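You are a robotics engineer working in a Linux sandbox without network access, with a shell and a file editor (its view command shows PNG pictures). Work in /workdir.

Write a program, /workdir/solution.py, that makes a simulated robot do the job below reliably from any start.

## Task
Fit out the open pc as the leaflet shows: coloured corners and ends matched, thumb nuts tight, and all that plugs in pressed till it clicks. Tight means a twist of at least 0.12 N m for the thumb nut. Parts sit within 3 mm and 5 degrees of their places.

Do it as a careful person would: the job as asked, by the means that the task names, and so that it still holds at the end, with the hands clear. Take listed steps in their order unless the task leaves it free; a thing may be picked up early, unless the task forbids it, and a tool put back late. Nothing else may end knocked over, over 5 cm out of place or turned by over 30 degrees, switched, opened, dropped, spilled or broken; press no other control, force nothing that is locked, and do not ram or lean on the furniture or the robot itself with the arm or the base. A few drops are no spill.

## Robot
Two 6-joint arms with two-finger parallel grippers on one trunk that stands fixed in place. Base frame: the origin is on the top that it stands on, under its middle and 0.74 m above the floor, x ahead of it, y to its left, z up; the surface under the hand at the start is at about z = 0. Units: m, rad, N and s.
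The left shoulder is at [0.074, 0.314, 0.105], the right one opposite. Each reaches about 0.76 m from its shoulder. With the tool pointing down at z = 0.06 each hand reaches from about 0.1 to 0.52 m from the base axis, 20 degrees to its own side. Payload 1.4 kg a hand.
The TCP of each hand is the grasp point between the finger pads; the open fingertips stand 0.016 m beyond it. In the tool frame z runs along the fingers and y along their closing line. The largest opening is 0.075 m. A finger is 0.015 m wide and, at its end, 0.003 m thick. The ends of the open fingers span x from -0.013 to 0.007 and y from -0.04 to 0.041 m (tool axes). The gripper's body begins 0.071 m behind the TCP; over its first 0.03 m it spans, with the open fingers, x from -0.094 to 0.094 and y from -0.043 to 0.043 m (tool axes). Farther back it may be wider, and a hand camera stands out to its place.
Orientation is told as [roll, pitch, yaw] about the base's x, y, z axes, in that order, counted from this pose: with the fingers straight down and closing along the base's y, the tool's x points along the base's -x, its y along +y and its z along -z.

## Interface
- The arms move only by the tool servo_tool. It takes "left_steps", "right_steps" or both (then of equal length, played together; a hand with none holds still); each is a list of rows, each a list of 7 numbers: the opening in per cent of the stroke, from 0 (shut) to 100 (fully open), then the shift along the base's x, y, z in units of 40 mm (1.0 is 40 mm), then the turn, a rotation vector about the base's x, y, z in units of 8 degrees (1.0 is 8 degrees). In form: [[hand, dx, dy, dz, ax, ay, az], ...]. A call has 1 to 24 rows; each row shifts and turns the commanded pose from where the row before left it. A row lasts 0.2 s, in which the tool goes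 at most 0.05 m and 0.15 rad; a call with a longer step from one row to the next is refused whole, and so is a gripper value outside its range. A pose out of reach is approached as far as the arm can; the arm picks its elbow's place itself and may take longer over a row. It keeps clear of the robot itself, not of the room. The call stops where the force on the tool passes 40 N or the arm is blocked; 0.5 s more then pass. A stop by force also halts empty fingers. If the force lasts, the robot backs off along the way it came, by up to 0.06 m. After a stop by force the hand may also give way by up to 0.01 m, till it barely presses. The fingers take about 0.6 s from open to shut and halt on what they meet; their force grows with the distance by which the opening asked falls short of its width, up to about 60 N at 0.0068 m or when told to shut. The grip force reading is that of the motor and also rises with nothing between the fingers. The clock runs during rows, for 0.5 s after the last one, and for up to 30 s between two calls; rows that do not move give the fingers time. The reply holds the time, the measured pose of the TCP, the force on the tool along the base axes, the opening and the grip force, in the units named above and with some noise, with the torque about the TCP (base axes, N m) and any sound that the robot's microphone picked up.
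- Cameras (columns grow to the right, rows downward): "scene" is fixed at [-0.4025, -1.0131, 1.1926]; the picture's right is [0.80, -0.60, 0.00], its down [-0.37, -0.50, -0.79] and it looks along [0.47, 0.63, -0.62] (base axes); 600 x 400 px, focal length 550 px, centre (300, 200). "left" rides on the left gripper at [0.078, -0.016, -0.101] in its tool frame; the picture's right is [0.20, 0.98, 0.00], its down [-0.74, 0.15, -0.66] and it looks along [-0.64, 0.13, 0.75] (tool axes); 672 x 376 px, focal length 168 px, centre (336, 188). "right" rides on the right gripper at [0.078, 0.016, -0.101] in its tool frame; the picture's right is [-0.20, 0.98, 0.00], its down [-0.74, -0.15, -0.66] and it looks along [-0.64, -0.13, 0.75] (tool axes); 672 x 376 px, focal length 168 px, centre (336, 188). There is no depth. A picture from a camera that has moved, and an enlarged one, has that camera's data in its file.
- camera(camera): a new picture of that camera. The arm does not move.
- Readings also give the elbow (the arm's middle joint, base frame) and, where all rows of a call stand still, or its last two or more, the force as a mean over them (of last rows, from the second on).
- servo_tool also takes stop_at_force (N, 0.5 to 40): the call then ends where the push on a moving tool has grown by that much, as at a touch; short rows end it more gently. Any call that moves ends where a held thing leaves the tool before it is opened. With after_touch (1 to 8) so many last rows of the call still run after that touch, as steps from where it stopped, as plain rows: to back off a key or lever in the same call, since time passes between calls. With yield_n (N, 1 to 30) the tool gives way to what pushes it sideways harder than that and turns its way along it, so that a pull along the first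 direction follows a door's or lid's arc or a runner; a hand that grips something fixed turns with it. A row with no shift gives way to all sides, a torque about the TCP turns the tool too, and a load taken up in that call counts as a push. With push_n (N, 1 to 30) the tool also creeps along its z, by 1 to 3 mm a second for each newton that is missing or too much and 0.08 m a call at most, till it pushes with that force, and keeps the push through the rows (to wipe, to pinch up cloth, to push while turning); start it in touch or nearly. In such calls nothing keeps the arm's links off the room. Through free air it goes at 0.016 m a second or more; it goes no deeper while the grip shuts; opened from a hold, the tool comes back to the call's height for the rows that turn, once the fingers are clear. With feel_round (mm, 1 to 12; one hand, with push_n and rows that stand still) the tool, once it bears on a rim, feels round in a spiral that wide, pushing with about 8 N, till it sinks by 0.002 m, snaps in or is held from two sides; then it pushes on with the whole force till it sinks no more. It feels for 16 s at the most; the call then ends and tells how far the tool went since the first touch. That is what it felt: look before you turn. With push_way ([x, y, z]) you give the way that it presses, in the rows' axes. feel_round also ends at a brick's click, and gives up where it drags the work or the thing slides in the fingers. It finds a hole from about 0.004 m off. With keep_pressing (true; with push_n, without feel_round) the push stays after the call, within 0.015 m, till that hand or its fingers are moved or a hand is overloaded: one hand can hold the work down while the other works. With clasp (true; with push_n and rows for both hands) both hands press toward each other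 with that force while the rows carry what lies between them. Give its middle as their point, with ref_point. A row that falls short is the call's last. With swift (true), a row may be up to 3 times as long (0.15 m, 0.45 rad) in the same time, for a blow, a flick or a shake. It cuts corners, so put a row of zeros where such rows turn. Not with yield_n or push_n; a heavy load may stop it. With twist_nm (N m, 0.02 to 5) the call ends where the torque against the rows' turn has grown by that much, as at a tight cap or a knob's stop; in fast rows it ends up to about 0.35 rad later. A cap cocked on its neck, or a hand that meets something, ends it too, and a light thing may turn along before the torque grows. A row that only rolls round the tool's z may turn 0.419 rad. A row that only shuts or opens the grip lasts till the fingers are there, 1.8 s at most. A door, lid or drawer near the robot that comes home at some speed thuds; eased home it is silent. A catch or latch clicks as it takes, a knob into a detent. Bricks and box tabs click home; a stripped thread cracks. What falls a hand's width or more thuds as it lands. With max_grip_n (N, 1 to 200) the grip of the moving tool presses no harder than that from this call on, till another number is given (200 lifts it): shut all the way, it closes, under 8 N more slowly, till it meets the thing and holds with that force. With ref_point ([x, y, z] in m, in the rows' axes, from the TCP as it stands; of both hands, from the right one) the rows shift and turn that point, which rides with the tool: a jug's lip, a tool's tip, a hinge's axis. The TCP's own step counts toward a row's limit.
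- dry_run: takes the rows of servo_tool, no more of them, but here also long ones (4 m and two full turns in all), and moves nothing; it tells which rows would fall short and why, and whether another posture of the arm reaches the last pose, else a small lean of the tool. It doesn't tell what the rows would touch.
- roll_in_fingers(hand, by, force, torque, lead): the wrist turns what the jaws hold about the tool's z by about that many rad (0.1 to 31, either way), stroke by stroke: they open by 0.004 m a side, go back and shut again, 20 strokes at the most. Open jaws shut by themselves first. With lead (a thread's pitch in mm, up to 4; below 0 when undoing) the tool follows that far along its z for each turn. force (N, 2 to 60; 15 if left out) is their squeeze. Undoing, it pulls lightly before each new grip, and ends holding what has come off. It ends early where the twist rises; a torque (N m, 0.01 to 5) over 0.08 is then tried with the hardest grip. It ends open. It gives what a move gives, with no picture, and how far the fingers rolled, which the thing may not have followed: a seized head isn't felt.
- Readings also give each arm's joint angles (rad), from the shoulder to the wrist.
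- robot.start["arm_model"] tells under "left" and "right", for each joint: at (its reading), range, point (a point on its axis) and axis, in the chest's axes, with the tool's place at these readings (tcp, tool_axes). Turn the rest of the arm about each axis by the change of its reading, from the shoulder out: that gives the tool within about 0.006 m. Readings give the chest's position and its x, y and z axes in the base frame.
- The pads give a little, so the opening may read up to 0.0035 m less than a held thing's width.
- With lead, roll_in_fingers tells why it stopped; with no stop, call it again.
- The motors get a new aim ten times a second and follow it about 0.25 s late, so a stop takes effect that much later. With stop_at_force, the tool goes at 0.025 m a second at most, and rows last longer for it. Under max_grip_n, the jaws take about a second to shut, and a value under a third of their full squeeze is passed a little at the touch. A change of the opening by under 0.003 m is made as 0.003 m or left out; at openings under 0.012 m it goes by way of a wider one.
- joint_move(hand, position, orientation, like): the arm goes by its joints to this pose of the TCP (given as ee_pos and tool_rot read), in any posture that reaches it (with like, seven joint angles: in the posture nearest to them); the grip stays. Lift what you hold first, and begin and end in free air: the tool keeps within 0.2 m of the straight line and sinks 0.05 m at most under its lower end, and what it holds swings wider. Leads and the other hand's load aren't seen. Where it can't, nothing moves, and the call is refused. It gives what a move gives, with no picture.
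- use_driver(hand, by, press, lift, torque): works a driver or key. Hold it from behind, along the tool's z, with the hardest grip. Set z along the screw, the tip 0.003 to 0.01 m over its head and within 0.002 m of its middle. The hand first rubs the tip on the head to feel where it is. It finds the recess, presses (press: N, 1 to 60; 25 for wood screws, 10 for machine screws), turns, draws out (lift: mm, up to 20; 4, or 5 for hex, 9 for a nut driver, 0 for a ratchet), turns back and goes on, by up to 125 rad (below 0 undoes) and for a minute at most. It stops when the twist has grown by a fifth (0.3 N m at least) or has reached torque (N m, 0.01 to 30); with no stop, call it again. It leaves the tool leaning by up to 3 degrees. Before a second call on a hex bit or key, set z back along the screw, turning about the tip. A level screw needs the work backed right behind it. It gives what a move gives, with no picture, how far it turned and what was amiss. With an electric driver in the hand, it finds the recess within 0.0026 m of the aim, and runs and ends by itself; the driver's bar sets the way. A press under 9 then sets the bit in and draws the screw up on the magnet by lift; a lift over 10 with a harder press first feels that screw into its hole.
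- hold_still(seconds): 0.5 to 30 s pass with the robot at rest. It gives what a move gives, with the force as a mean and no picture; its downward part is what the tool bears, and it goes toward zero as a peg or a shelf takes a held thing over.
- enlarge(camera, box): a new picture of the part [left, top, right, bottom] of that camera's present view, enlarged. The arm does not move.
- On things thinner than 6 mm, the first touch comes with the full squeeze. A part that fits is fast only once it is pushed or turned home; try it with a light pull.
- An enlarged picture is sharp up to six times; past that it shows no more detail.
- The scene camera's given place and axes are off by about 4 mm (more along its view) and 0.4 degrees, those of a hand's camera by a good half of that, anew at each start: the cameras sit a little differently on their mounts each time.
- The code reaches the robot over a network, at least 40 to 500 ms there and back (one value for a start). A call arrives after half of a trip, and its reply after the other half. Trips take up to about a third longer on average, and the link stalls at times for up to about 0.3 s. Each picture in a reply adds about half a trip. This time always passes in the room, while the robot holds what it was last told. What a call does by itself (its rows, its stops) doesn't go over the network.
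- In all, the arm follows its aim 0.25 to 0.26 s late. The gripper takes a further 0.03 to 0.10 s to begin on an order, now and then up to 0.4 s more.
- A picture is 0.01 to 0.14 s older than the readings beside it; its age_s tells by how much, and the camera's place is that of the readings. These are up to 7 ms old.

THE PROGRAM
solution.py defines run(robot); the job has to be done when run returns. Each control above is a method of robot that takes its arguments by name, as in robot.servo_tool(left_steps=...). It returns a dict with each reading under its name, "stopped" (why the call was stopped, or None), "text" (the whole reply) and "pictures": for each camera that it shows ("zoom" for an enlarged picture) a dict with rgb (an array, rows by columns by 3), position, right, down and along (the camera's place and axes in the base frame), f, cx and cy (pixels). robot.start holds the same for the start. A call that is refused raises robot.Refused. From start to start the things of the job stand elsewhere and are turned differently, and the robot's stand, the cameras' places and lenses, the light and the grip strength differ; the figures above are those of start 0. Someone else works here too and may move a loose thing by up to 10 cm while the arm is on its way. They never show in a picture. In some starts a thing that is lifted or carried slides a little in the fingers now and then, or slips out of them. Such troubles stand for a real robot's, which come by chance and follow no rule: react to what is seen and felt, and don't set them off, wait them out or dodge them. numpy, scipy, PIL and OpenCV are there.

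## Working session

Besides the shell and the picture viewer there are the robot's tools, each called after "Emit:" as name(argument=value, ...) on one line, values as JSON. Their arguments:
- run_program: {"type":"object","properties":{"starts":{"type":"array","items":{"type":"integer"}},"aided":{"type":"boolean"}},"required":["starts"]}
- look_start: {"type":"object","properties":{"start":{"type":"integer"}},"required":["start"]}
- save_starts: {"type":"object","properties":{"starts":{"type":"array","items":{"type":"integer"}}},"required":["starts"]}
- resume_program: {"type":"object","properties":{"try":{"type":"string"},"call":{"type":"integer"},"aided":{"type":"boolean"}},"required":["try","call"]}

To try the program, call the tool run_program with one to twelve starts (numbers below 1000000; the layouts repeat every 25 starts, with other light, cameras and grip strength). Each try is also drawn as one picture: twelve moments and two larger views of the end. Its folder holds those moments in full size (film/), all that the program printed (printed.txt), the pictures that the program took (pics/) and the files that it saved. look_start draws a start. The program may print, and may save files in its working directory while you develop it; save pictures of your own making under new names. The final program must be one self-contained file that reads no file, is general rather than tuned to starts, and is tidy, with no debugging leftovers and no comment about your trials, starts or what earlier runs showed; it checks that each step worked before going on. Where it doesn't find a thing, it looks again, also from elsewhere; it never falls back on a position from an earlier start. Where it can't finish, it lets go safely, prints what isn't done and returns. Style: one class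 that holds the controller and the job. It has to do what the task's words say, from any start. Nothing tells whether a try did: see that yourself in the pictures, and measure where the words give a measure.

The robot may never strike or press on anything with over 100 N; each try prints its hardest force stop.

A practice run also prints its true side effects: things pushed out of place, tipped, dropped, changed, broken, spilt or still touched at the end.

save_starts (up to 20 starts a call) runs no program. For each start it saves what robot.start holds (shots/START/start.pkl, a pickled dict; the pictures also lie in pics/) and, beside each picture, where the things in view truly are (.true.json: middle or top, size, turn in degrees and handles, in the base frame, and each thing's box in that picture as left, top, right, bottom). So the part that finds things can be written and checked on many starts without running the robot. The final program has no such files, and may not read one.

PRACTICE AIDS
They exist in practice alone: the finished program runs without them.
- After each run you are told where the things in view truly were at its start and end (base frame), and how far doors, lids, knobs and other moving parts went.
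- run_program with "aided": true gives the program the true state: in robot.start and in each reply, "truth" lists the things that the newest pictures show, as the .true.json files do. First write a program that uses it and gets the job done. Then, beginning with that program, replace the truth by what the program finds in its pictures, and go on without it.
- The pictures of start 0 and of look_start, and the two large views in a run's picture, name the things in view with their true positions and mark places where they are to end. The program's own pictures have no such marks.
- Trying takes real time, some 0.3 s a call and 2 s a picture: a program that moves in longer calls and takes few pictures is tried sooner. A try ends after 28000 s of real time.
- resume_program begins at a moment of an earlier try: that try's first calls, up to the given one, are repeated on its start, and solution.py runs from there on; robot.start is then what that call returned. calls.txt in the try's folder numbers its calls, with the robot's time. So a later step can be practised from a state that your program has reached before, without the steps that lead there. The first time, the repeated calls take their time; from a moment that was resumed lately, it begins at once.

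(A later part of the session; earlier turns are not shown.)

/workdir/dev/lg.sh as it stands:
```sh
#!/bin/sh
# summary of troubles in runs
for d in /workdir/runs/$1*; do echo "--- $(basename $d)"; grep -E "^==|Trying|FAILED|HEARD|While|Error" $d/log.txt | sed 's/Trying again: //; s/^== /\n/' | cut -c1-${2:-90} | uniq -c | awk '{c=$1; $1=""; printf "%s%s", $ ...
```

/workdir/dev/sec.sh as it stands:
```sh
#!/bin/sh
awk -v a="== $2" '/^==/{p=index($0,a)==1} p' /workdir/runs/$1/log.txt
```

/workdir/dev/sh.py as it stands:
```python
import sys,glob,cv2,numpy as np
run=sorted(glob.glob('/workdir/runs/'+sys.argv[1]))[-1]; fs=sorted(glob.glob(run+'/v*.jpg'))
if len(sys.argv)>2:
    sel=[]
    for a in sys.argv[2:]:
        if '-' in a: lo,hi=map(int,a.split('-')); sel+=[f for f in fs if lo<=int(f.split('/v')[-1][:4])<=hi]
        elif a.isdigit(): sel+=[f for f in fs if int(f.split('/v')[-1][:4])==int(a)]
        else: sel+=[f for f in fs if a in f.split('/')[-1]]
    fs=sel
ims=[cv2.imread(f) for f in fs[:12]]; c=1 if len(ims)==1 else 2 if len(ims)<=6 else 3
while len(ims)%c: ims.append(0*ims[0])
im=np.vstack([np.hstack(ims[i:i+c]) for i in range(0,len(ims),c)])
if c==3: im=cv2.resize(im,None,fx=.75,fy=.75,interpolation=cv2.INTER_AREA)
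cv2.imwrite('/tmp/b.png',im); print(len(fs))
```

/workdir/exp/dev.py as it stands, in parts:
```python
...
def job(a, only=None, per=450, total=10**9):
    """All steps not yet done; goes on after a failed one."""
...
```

```bash
cd /workdir
grep -h "audit" runs/038*/log.txt | head -3; dev/lg.sh 038 110; dev/sec.sh 038_start0 2.0 | cut -c1-150 | awk 'NR>22' | head -40
```

```text
audit pct 50 90 99 [ 9.1 21.9 51.8  2.1  5.1 12.6]
audit pct 50 90 99 [ 8.5 25.9 73.5  2.1  6.4 18.1]
audit pct 50 90 99 [ 6.8 16.1 26.3  1.6  3.7  6.4]
--- 038_start0
; 0.0 processor
 2.0 thumb nut; FAILED thumb nut Budget('calls');
--- 038_start1
; 0.0 processor
 2.0 thumb nut; the thumb nut was missed by the fingers.; FAILED thumb nut Budget('calls');
--- 038_start10
; 4.0 small heat sink; FAILED small heat sink Budget('calls');
--- 038_start11
; 1.0 large heat sink
--- 038_start2
; 5.0 case fan
 8.0 graphics card; the graphics card could not be got at.; the graphics card was missed by the fingers.; the graphics card slipped out of the fingers.; FAILED graphics card Budget('calls');
--- 038_start3
; 5.0 case fan
 10.0 power supply; the power supply slipped out of the fingers.;
--- 038_start4
; 6.0 memory module
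--- 038_start5
; 7.0 network card
--- 038_start6
; 4.0 small heat sink
--- 038_start7
; 6.0 memory module
--- 038_start8
; 9.0 disk drive
--- 038_start9
; 9.0 disk drive
[173] touch [-0.4 -0.7  0.3  3.6 -1.8 15.5] F [-1.5  1.3 10.6] 
[174]    register left found 0.61 [ 0.1 -0.3 -0.2] [ 1.8 -1.3  2.9]
[175]    register right found 0.36 [-0.1  0.  -0.1] [-1.   0.3 -0.7]
[175] load thumb nut views 2 found 0.32 width 15.4 [-0.1  0.2  0.2  2.7 -0.3 -0.6]
[175]   seen [-0.4 -0.9 -0.4  1.8 -5.  17.5] height 17.6 peck [0. 0.]
[189] touch [-0.3 -0.2 -0.   2.8 -2.3 17.5] F [-1.7 -0.9 11.8] 
[190]    register left found 0.52 [ 0.1 -0.4  0. ] [ 2.  -0.3  2.8]
[191]    register right found 0.37 [-0.2  0.  -0. ] [-1.2  0.2 -0.7]
[191] load thumb nut views 2 found 0.35 width 15.4 [-0.3  1.   0.4  1.7 -0.2  1.9]
[191]   seen [ 0.1  0.8  0.2  3.7 -1.6 14.9] height 15.0 peck [0. 0.]
[210] touch [-0.1 -0.4  0.2  1.2 -0.2 10.1] F [-4.  -0.9 10. ] 
[211]    register left found 0.60 [-0.1 -0.3  0.3] [ 1.5 -0.2  1.9]
[212]    register right found 0.36 [-0.2 -0.1  0. ] [-1.5  1.  -1. ]
[212] load thumb nut views 2 found 0.31 width 15.5 [-0.1 -0.2  0.2  3.9 -0.4  2. ]
[212]   seen [ 0.1 -0.4  0.4  0.4  0.1  4.9] height 4.9 peck [0. 0.]
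[213]    press 8 moved [-0.8 -0.5 -0.6] F [ 1.5 -1.3  8.9]
[213] pressed 8 F [ 1.5 -1.3  8.9] silent
[217]    register left found 0.57 [-0.3  0.   0.1] [ 1.2 -1.3 -0. ]
[218]    register right found 0.37 [-0.1 -0.1  0.1] [-1.5  1.  -1.1]
[218] seated thumb nut views 2 found 0.38 [-0.7  0.   0.1 -0.2 -0.4  4.7]
[218] strokes left tilt 0 run 18
[223]    register left found 0.63 [0.1 0.  0. ] [ 1.  -0.6 -0.1]
[227] stroke 169 w 15.1 tq 30.0 F [-1.8  0.8 -0.4] [ 0.1  0.9 -1.4] [ 0.2  1.7 -2.1] 
[231] stroke 169 w 15.4 tq 80.0 F [ 0.5 -0.4 -0.3] [-0.7 -3.  -3.3] [ 0.5  2.3 -1.7] 
[234] stroke 169 w 15.3 tq 60.0 F [ 2.5 -0.5  1.4] [-0.6  0.2  1.5] [0.4 1.4 0.8] 
[237] stroke 169 w 15.2 tq 90.0 F [ 2.5 -0.4  2.5] [-0.8 -0.6  1.1] [ 0.5  1.9 -0.1] 
[240] stroke 170 w 15.3 tq 50.0 F [ 3.3 -0.7  2.5] [ 0.4  0.8 -0.1] [ 0.4  0.8 -1.1] 
[243] stroke 169 w 15.0 tq 20.0 F [ 4.8 -1.8  1.9] [-0.3 -1.   0.9] [0.5 1.8 0.5] 
[246] stroke 169 w 15.3 tq 70.0 F [ 0.9 -0.2  1.9] [-0.1  0.5  0.1] [0.3 1.2 0.5] 
[249] stroke 169 w 15.3 tq 30.0 F [ 5.9 -1.9  2.4] [-1.4 -0.5  0.9] [0.2 2.1 0.6] 
[252] stroke 169 w 15.2 tq 40.0 F [ 5.9 -0.4  2.4] [0.9 0.2 0.4] [ 0.2  0.8 -0.9] 
[255] stroke 169 w 15.3 tq 70.0 F [ 3.9 -1.   1.7] [-0.1 -0.2 -0.2] [ 0.3  1.4 -1.3] 
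[258] stroke 169 w 15.0 tq 50.0 F [2.4 0.9 0.9] [-0.6 -0.1  0.9] [0.2 1.5 0.4] 
[261] stroke 169 w 15.3 tq 80.0 F [ 0.3 -0.1  1.3] [ 0.3 -0.1 -0. ] [ 0.2  1.6 -0.9] 
[264] stroke 144 w 15.3 tq -60.0 F [-1.8  0.1  0.4] [ 0.5 -0.6  1.2] [-0.3  2.4  0.7] tight
FAILED thumb nut Budget('calls')
audit pct 50 90 99 [ 9.1 21.9 51.8  2.1  5.1 12.6]
RESULT 0.0:48 1.0:50 2.0:CAP calls 280 time 657 cpu 16
```

```bash
cd /workdir; dev/sec.sh 038_start0 2.0 | cut -c1-150 | grep -v register | head -17; echo; dev/sec.sh 038_start10 4.0 | cut -c1-150 | grep -v register | head -14; echo;  dev/sec.sh 038_start2 5.0 | cut -c1-130 | grep -v "register\|  press" | tail -12; python3 dev/sh.py 038_start0 160-212 >/dev/null; ls runs/038_start0/v01[5-9]*
```

```text
== 2.0 thumb nut
[106] plan thumb nut holds [5, 2] ends [0.4 1.3] cost 10.9 left hand_over
[106] plan thumb nut holds [4, 0] ends [0.4 1.3] cost 5.4 left insert
[106] plan thumb nut holds [0, 10] ends [0.4 1.3] cost 6.6 right hand_over
[106] plan thumb nut holds [10, 6] ends [0.4 1.3] cost 4.9 left insert
[111] inspect thumb nut found 0.68 look 0.54 [-0.  -0.7  7.9 -1.3 -0.5 -2.3] at [195.1 122.9   6.1] rivals 0.40
[118] load thumb nut views 1 found 0.63 width 15.4 [ 0.2  0.9 -0.1 -0.5 -0.7 -1.1]
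[118] plan thumb nut holds [1] ends [0.4 1.3] cost 1.5 left insert
[125] load thumb nut views 2 found 0.51 width 15.4 [ 0.1 -1.1 -0.1  0.8 -0.1 -1.1]
[129] load thumb nut views 2 found 0.41 width 15.4 [-0.  -0.   0.1 -0.  -0.1  0. ]
[150] touch [-0.1 -0.4  0.   0.6 -0.4  3.1] F [-3.7 -2.4  9.4] 
[152] load thumb nut views 2 found 0.42 width 15.4 [ 1.3  1.4 -2.3 -7.5  1.  -5.5]
[152]   seen [-2.7  0.8  0.5  0.4 -0.4 14.3] height 14.6 peck [0. 0.]
[156] load thumb nut views 2 found 0.34 width 15.4 [-0.5 -1.   0.7 -0.8  0.1  1.8]
[173] touch [-0.4 -0.7  0.3  3.6 -1.8 15.5] F [-1.5  1.3 10.6] 
[175] load thumb nut views 2 found 0.32 width 15.4 [-0.1  0.2  0.2  2.7 -0.3 -0.6]
[175]   seen [-0.4 -0.9 -0.4  1.8 -5.  17.5] height 17.6 peck [0. 0.]

== 4.0 small heat sink
[8] plan small heat sink holds [2, 14] ends [0.6 4.8] cost 3.5 left insert
[14] inspect small heat sink found 0.57 look 0.56 [ 0.5 -0.1  0.  -2.7  2.   3.5] at [ 437.9 -128.2    3.5] rivals 0.22
[14] plan small heat sink holds [2, 12] ends [0.6 4.8] cost 3.5 left insert
[17] inspect small heat sink found 0.55 look 0.56 [ 0.6 -0.1  0.1 -0.2 -4.2  3. ] at [ 438.8 -127.7    3. ] rivals 0.23
[31] load small heat sink views 1 found 0.52 width 29.3 [-0.3 -0.6 -0.7  2.1 -0.5 -5. ]
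[31] plan small heat sink holds [1] ends [0.6 4.8] cost 3.1 left insert
[34] NO WITNESS 400
[39] load small heat sink views 2 found 0.52 width 29.3 [-0.1  1.9 -0.   0.3  0.1  0.5]
[39] plan small heat sink holds [1] ends [0.6 4.8] cost 3.2 left insert
[43] NO WITNESS 400
[44] load small heat sink views 1 found 0.62 width 29.3 [ 0.  -1.9 -0.  -0.1 -0.1 -0.6]
[48] load small heat sink views 1 found 0.62 width 29.3 [-0.  -0.3  0.   0.1 -0.  -0.2]
[56] touch [ 0.1  0.2  0.  -0.2  0.1  3.3] F [0.1 0.7 7.8] 

[30] load case fan views 2 found 0.52 width 14.1 [ 0.1 -0.2  0.4 -0.1 -0.2 -0.1]
[46] touch [ 0.  -0.4 -0.   0.5  0.4 14.1] F [-4.3  0.8  6.8] 
[48] load case fan views 2 found 0.54 width 14.1 [-0.1  0.1  0.2 -0.   0.  -0.1]
[48]   seen [ 0.2 -0.4 -0.2  0.9  0.5 14.9] height 15.1 peck [0. 0.]
[72] touch [-0.3 -0.5 -0.1  2.2 -0.8 15.1] F [ 0.4 -0.9  8.5] 
[74] load case fan views 2 found 0.57 width 14.1 [-0.2 -0.1  0.   0.   0.  -0. ]
[74]   seen [-0.1 -0.8  0.2  3.4 -0.3 15.7] height 16.1 peck [0. 0.]
[95] touch [-0.1 -0.3  0.   0.8 -0.4  1.1] F [-1.3  0.7  5.1] 
[97] load case fan views 2 found 0.54 width 14.1 [-0.4 -0.1  0.1 -0.1  0.2 -0. ]
[97]   seen [ 0.3 -0.2  0.1  0.2 -0.   0.4] height 0.6 peck [0. 0.]
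[99] pressed 16 F [ 2.  -1.1 16.4] silent
[105] seated case fan views 2 found 0.64 [ 0.9 -0.1  0.  -0.2  0.4  0.2]
runs/038_start0/v0151_base0.jpg
runs/038_start0/v0152_base0.jpg
runs/038_start0/v0152_load0.jpg
runs/038_start0/v0152_load1.jpg
runs/038_start0/v0155_base0.jpg
runs/038_start0/v0156_base0.jpg
runs/038_start0/v0156_load0.jpg
runs/038_start0/v0156_load1.jpg
runs/038_start0/v0174_base0.jpg
runs/038_start0/v0175_base0.jpg
runs/038_start0/v0175_load0.jpg
runs/038_start0/v0175_load1.jpg
runs/038_start0/v0190_base0.jpg
runs/038_start0/v0191_base0.jpg
runs/038_start0/v0191_load0.jpg
runs/038_start0/v0191_load1.jpg
```

```bash
cd /workdir; dev/sec.sh 038_start10 4.0 | cut -c1-110 | grep "seen\|pressed\|touch" | head -14; cd runs/038_start0; python3 - <<'E'
import cv2,numpy as np
fs=['v0129_load0.jpg','v0129_load1.jpg','v0152_load0.jpg','v0152_load1.jpg']
ims=[cv2.imread(f) for f in fs]; cv2.imwrite('/tmp/b.png',np.vstack([np.hstack(ims[:2]),np.hstack(ims[2:])]))
E
```

```text
[56] touch [ 0.1  0.2  0.  -0.2  0.1  3.3] F [0.1 0.7 7.8] 
[57]   seen [ 0.1  0.2 -0.  -0.4 -0.   4. ] height 4.1 peck [0. 0.]
[66] pressed 44 F [ 1.  -0.1 39.1] silent
[79] touch [ 0.   0.1  0.3  0.3 -0.1  3.4] F [-2.1  2.3  7.7] 
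[80]   seen [-0.1 -0.   0.3  0.2 -0.5  3.6] height 3.6 peck [0. 0.]
[88] pressed 41 F [-0.9  0.7 37.1] silent
[101] touch [0.1 0.1 0.2 0.9 0.6 3.4] F [-1.3  2.1  9.9] 
[102]   seen [-0.   0.1  0.4  0.4 -0.5  4.1] height 4.1 peck [1.3 0. ]
[116] touch [0.4 0.4 0.2 1.1 1.1 5.6] F [0.4 0.7 9.4] 
[117]   seen [ 0.5  0.4 -0.1  1.9  1.9  5.5] height 5.8 peck [1.3 0. ]
[127] touch [-0.2  0.   0.2  0.6 -0.3  4.1] F [0.2 1.4 8.6] 
[128]   seen [-0.3 -0.   0.2  0.5  0.   3.7] height 3.8 peck [1.3 0. ]
[136] pressed 41 F [ 0.6 -0.3 36.5] silent
[154] touch [ 0.2 -0.1  0.2 -0.7  0.7  3.8] F [-1.5  1.   9.8] 
```

View /tmp/b.png

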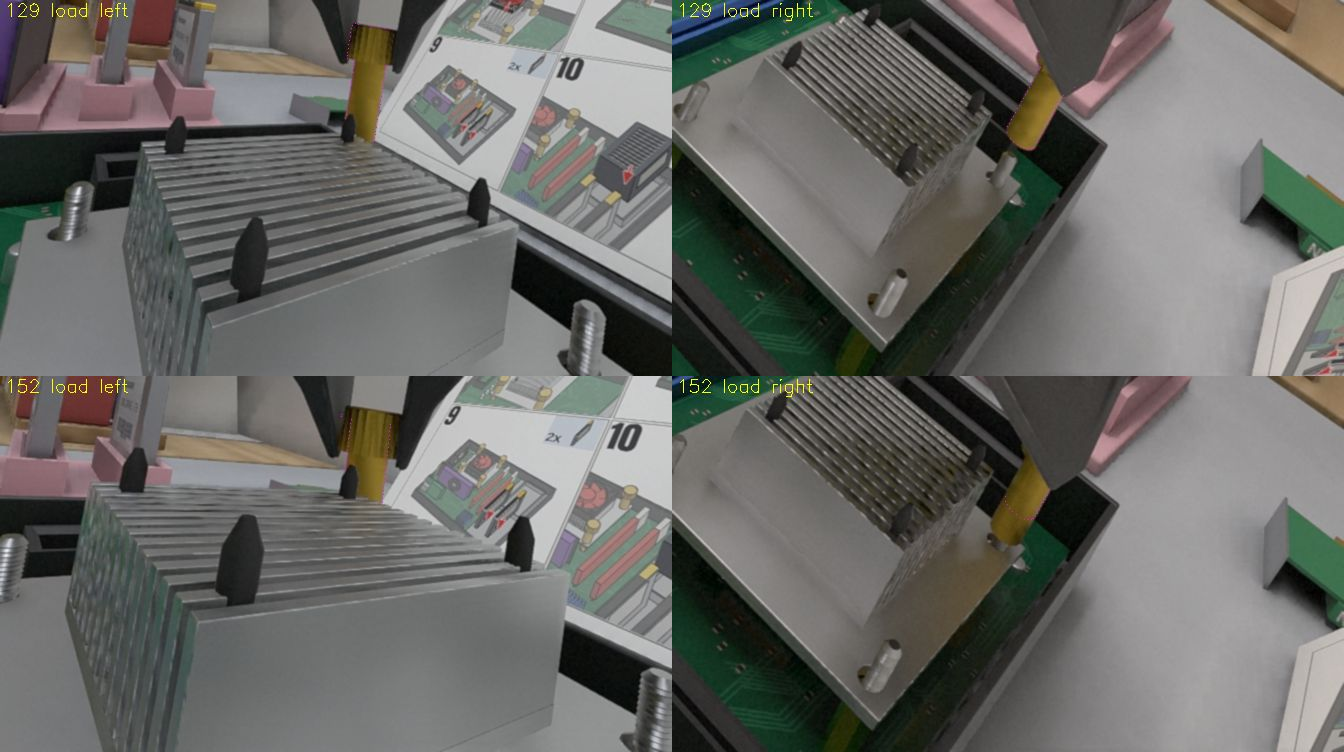

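```bash
cd /workdir; dev/sec.sh 038_start2 8.0 | cut -c1-150 | grep -v "register\|  press" | head -30; python3 dev/sh.py 038_start2 inspect found
```

```text
== 8.0 graphics card
[105] plan graphics card holds [0, 0] ends [0.3 5.5] cost inf
[105] plan graphics card holds [6, 0] ends [0.3 5.5] cost 16.3 left hand_over
[111] inspect graphics card found 0.65 look 0.39 [ 0.2  0.8 -1.  -1.1  1.4  2. ] at [485.9 142.9  13.7] rivals 0.51
Trying again: the graphics card could not be got at.
[121] plan graphics card holds [0, 0] ends [0.3 5.8] cost inf
[121] plan graphics card holds [2, 0] ends [0.4 5.7] cost 18.3 left hand_over
[127] inspect graphics card found 0.59 look 0.35 [ 0.1  0.8 -0.6 -0.3 -0.1  0.5] at [486.6 142.5  14.5] rivals 0.49
[139] closed width 66.1 for 60.5
Trying again: the graphics card was missed by the fingers.
[159] look_for graphics card 4 [486.8 145.4  14.8] up [ 1.  0. -0.] merit 0.29
[159] plan graphics card holds [0, 0] ends [0.7 5.6] cost inf
[159] plan graphics card holds [1, 0] ends [0.5 5.9] cost 19.4 left hand_over
[165] inspect graphics card found 0.62 look 0.43 [-0.1  0.3 -1.2 -0.3  2.8 -0.7] at [486.1 142.5  14.5] rivals 0.31 0.11 0.19
[174] closed width 66.9 for 60.5
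[176] load graphics card views 1 found 0.61 width 65.7 [ 3.2  7.1 -4.7  1.9 -2.6  2. ]
[176] plan graphics card holds [1] ends [0.4 5.6] cost 10.1 left hand_over
Trying again: the graphics card slipped out of the fingers.
[202] look_for graphics card 4 nothing
[222] look_for graphics card 6 nothing
[244] look_for graphics card 6 [504.1 100.4   9.2] up [0.9 0.  0.5] merit 0.13
FAILED graphics card Budget('calls')
audit pct 50 90 99 [ 7.9 18.9 54.7  2.   4.6 13.8]
RESULT 5.0:97 8.0:CAP calls 278 time 486 cpu 26
6
```

View /tmp/b.png

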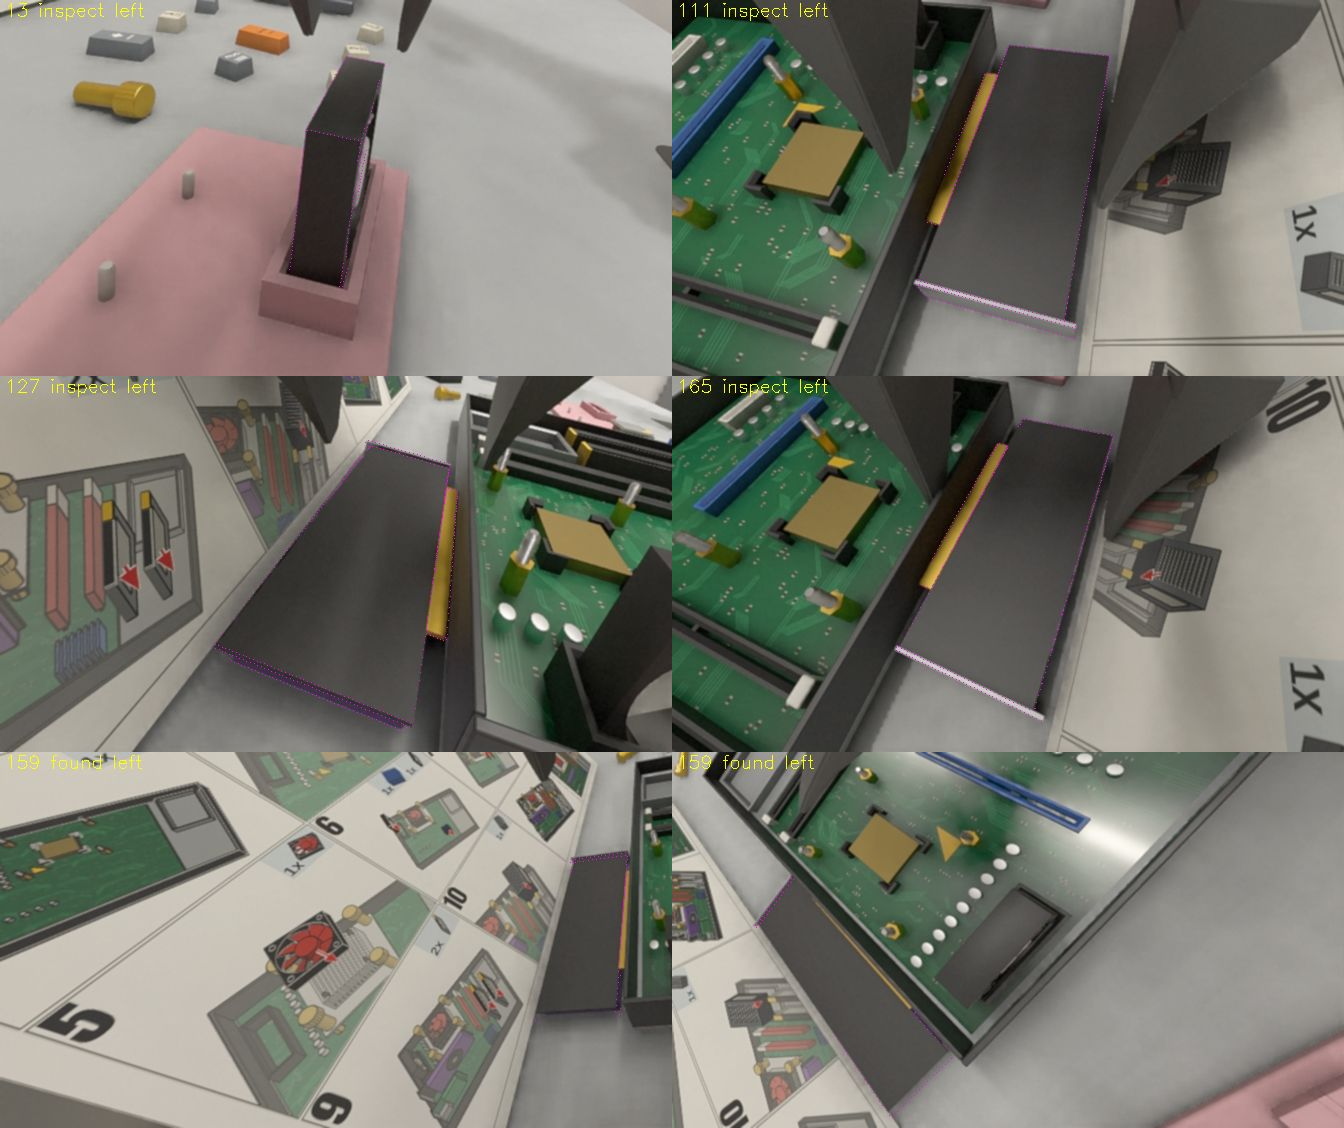

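```bash
cd /workdir; dev/sec.sh 038_start1 2.0 | cut -c1-130 | grep -v "register\|  press\|plan\|stroke " | head -16; dev/sec.sh 038_start4 6 | grep -A3 -B3 STOPPED | cut -c1-130; grep -h "touch\|  seen" runs/038_start{5,6,7,8,9}/log.txt | cut -c1-90 | head -30; cat dev/cov.py | head -30
```

```text
== 2.0 thumb nut
[124] inspect thumb nut found 0.52 look 0.57 [-0.  -3.2  5.2  1.  -0.9 -0.3] at [ 309.8 -396.7   13.5] rivals 0.17
[134] closed width 22.1 for 16.6
Trying again: the thumb nut was missed by the fingers.
[146] inspect thumb nut found 0.50 look 0.50 [ 3.2 -8.9 27.2  4.9  0.1 -0.7] at [175.4  -0.6   6.9] rivals 0.33
[151] inspect thumb nut found 0.50 look 0.54 [ 0.1 -0.7  5.9 -1.3  1.7 -0.3] at [ 311.6 -396.5   14.4] rivals 0.10
[159] load thumb nut views 1 found 0.50 width 9.9 [-0.  -0.3 -0.1  0.6  0.1 -0.3]
[167] load thumb nut views 2 found 0.54 width 9.9 [-0.1  1.1  0.4  0.6 -0.1 -0.9]
[170] offer found 0.42 [-0.2  0.6 -0.1 -0.6  0.6  1.5]
[174] offer found 0.44 [-0.1  0.1 -0.  -0.1  0.6 -0. ]
[182] load thumb nut views 1 found 0.51 width 15.5 [ 0.  -0.3 -0.  -1.  -0.2  1.1]
[189] load thumb nut views 2 found 0.39 width 15.5 [ 0.   1.1  0.  -0.8  0.1  0.5]
[192] load thumb nut views 2 found 0.40 width 15.5 [ 0.2  0.  -0.1  0.1  0.1 -0.1]
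[213] touch [ 0.1  0.3  0.1 -0.3  0.5  3.1] F [-3.8  4.1  6. ] 
[215] load thumb nut views 2 found 0.42 width 15.5 [ 0.1  0.  -0.1 -0.2 -0.   0.2]
[215]   seen [ 0.3  0.4  0.3 -0.1 -0.3  4.6] height 4.7 peck [0. 0.]
[54]    press 16 moved [ 0.   1.6 -1.7] F [ 0.5 -0.5 15.2]
[55]    press 22 moved [ 0.   1.6 -3.4] F [-0.5  0.7 20.9]
[56]    press 27 moved [-1.   2.3 -4.8] F [ 1.  -1.  24.6]
[57] STOPPED stopped in row 4 (left hand): the force on the tool passed its limit at 40 N (the readings are from after the stop); 
[57]    press 31 moved [ 0.2  1.1 -4.2] F [ 2.1 -1.2  2.5]
[57] pressed 31 F [ 2.1 -1.2  2.5] click
== 6.1 memory module
[92] touch [-0.1  0.3 -0.1 -1.7 -0.5  1.1] F [-1.7  0.3  6.7] 
[94]   seen [ 0.   0.3  0.  -1.6 -0.6  1.6] height 1.7 peck [0. 0.]
[191] touch [-0.1  0.1 -0.1 -1.3 -0.2  0.7] F [-0.8  0.1  7.1] 
[193]   seen [-0.2  0.1 -0.3 -1.3 -0.7  1.3] height 1.6 peck [0. 0.]
[61] touch [ 0.4 -0.1  0.1  0.3  1.2  0.7] F [-0.9 -1.8  7.2] 
[62]   seen [ 0.5 -0.2 -0.1  1.1  0.9  1.2] height 1.4 peck [0. 0.]
[153] touch [-0.2 -0.2  0.1 -0.4  0.4  0.7] F [ 0.1 -1.7  6.9] 
[155]   seen [-0.3 -0.1  0.2 -0.7  0.5  1.7] height 1.9 peck [0. 0.]
[41] touch [ 0.   0.   0.  -0.6 -0.1  5.2] F [ 1.6 -0.6  6.3] 
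[43]   seen [ 0.1  0.   0.2 -0.9 -0.1  5.9] height 5.9 peck [0. 0.]
[61] touch [-0.1  0.   0.1  0.2 -0.2  5.2] F [ 0.5 -1.2  7.9] 
[63]   seen [-0.1  0.   0.3  0.4 -0.2  5.7] height 5.7 peck [0. 0.]
[120] touch [-0.3 -0.1 -0.1  0.3 -0.6  3.9] F [ 0.5 -0.9 11.1] 
[122]   seen [-0.4 -0.1  0.3  0.8 -0.3  5. ] height 5.2 peck [0. 0.]
[139] touch [-0.1  0.   0.1 -0.4 -0.5  5.9] F [-0.8 -0.7  8.5] 
[141]   seen [ 0.1  0.   0.4 -0.6 -0.6  5.8] height 5.8 peck [0. 0.]
[59] touch [ 0.   0.1  0.1 -0.7  0.6 -1.1] F [-2.5  0.1  7.5] click
[117] touch [ 0.2  0.1  0.1 -0.9  1.3 -1.7] F [-4.2  5.6  4.9] click
[57] touch [-0.2 -0.2  0.2  0.8 -0.  -0. ] F [ 1.3 -1.2  8. ] click
[107] touch [-0.3  0.1 -0.2 -0.2 -0.3  0.7] F [ 1.2 -1.2  8.9] 
[109]   seen [-0.6 -0.  -0.4 -0.7 -0.5  1.6] height 1.6 peck [0. 0.]
exec(open('/workdir/dev/all.py').read())
def stock(L):
    f=[g for r in ('034','033','032') for g in glob.glob('/workdir/runs/%s_start%d/state_*stock.pkl'%(r,L))][0]
    a=restore(Dummy(),f)
    for t in a.things:
        if t.kind and t.pose is not None: t.pose=bedded(t.kind,t.pose)
    return a
def simulate(L,verbose=False):
    """plans every part in order, putting each in its seat afterwards"""
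    global LEVEL
    a=stock(L); out=[]; LEVEL=1 if verbose else 0
    for k in a.kinds:
        for seat in k.seats:
            loose=[t for t in a.things if t.kind and t.kind.name==k.name and t.seat is None and t.pose is not None]
            if not loose: out.append('%s MISSING'%k.name[:7]); continue
            part,plan=min(((p,a.plan(p,seat)) for p in loose),key=lambda x:x[1].cost)
            m=apply(part.pose,part.shape.middle)*1e3
            if plan.cost>12.5: out.append('%s(%d,%d) %s'%(k.name[:7],m[0],m[1],'INF' if plan.cost>99 else '%.0f%s'%(plan.cost,plan.then.func.__name__[0]+('' if np.allclose(plan.grip.pose,plan.grip.approach) else ' askew%d'%(length(gap(plan.grip.pose,plan.grip.approach)[:3])/DEG)))))
            part.pose=a.seat_poses(k,seat)[0]; part.seat=seat
    return out
if __name__=='__main__':
    for L in map(int,sys.argv[1:]):
        t=time.time(); print(L,' | '.join(simulate(L)),'t%.0f'%(time.time()-t),flush=True)
```

```bash
cd /workdir && wc -l src/*.py && ls
```

```text
   103 src/a_head.py
    90 src/b_solids.py
   221 src/c_models.py
   237 src/d_vision.py
   342 src/d_vision2.py
   236 src/e_arm.py
    55 src/f_map.py
    45 src/f_plan.py
   279 src/g_robot.py
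   145 src/h_calib.py
   118 src/i_find.py
   179 src/j_plan.py
    88 src/k_work.py
   156 src/l_look.py
   265 src/m_hand.py
   102 src/n_job.py
  2661 total
__pycache__
dev
exp
mk.sh
pics
runs
shots
solution.py
src
src_c6
src_c7
start0
survey.py
survey2.py
```

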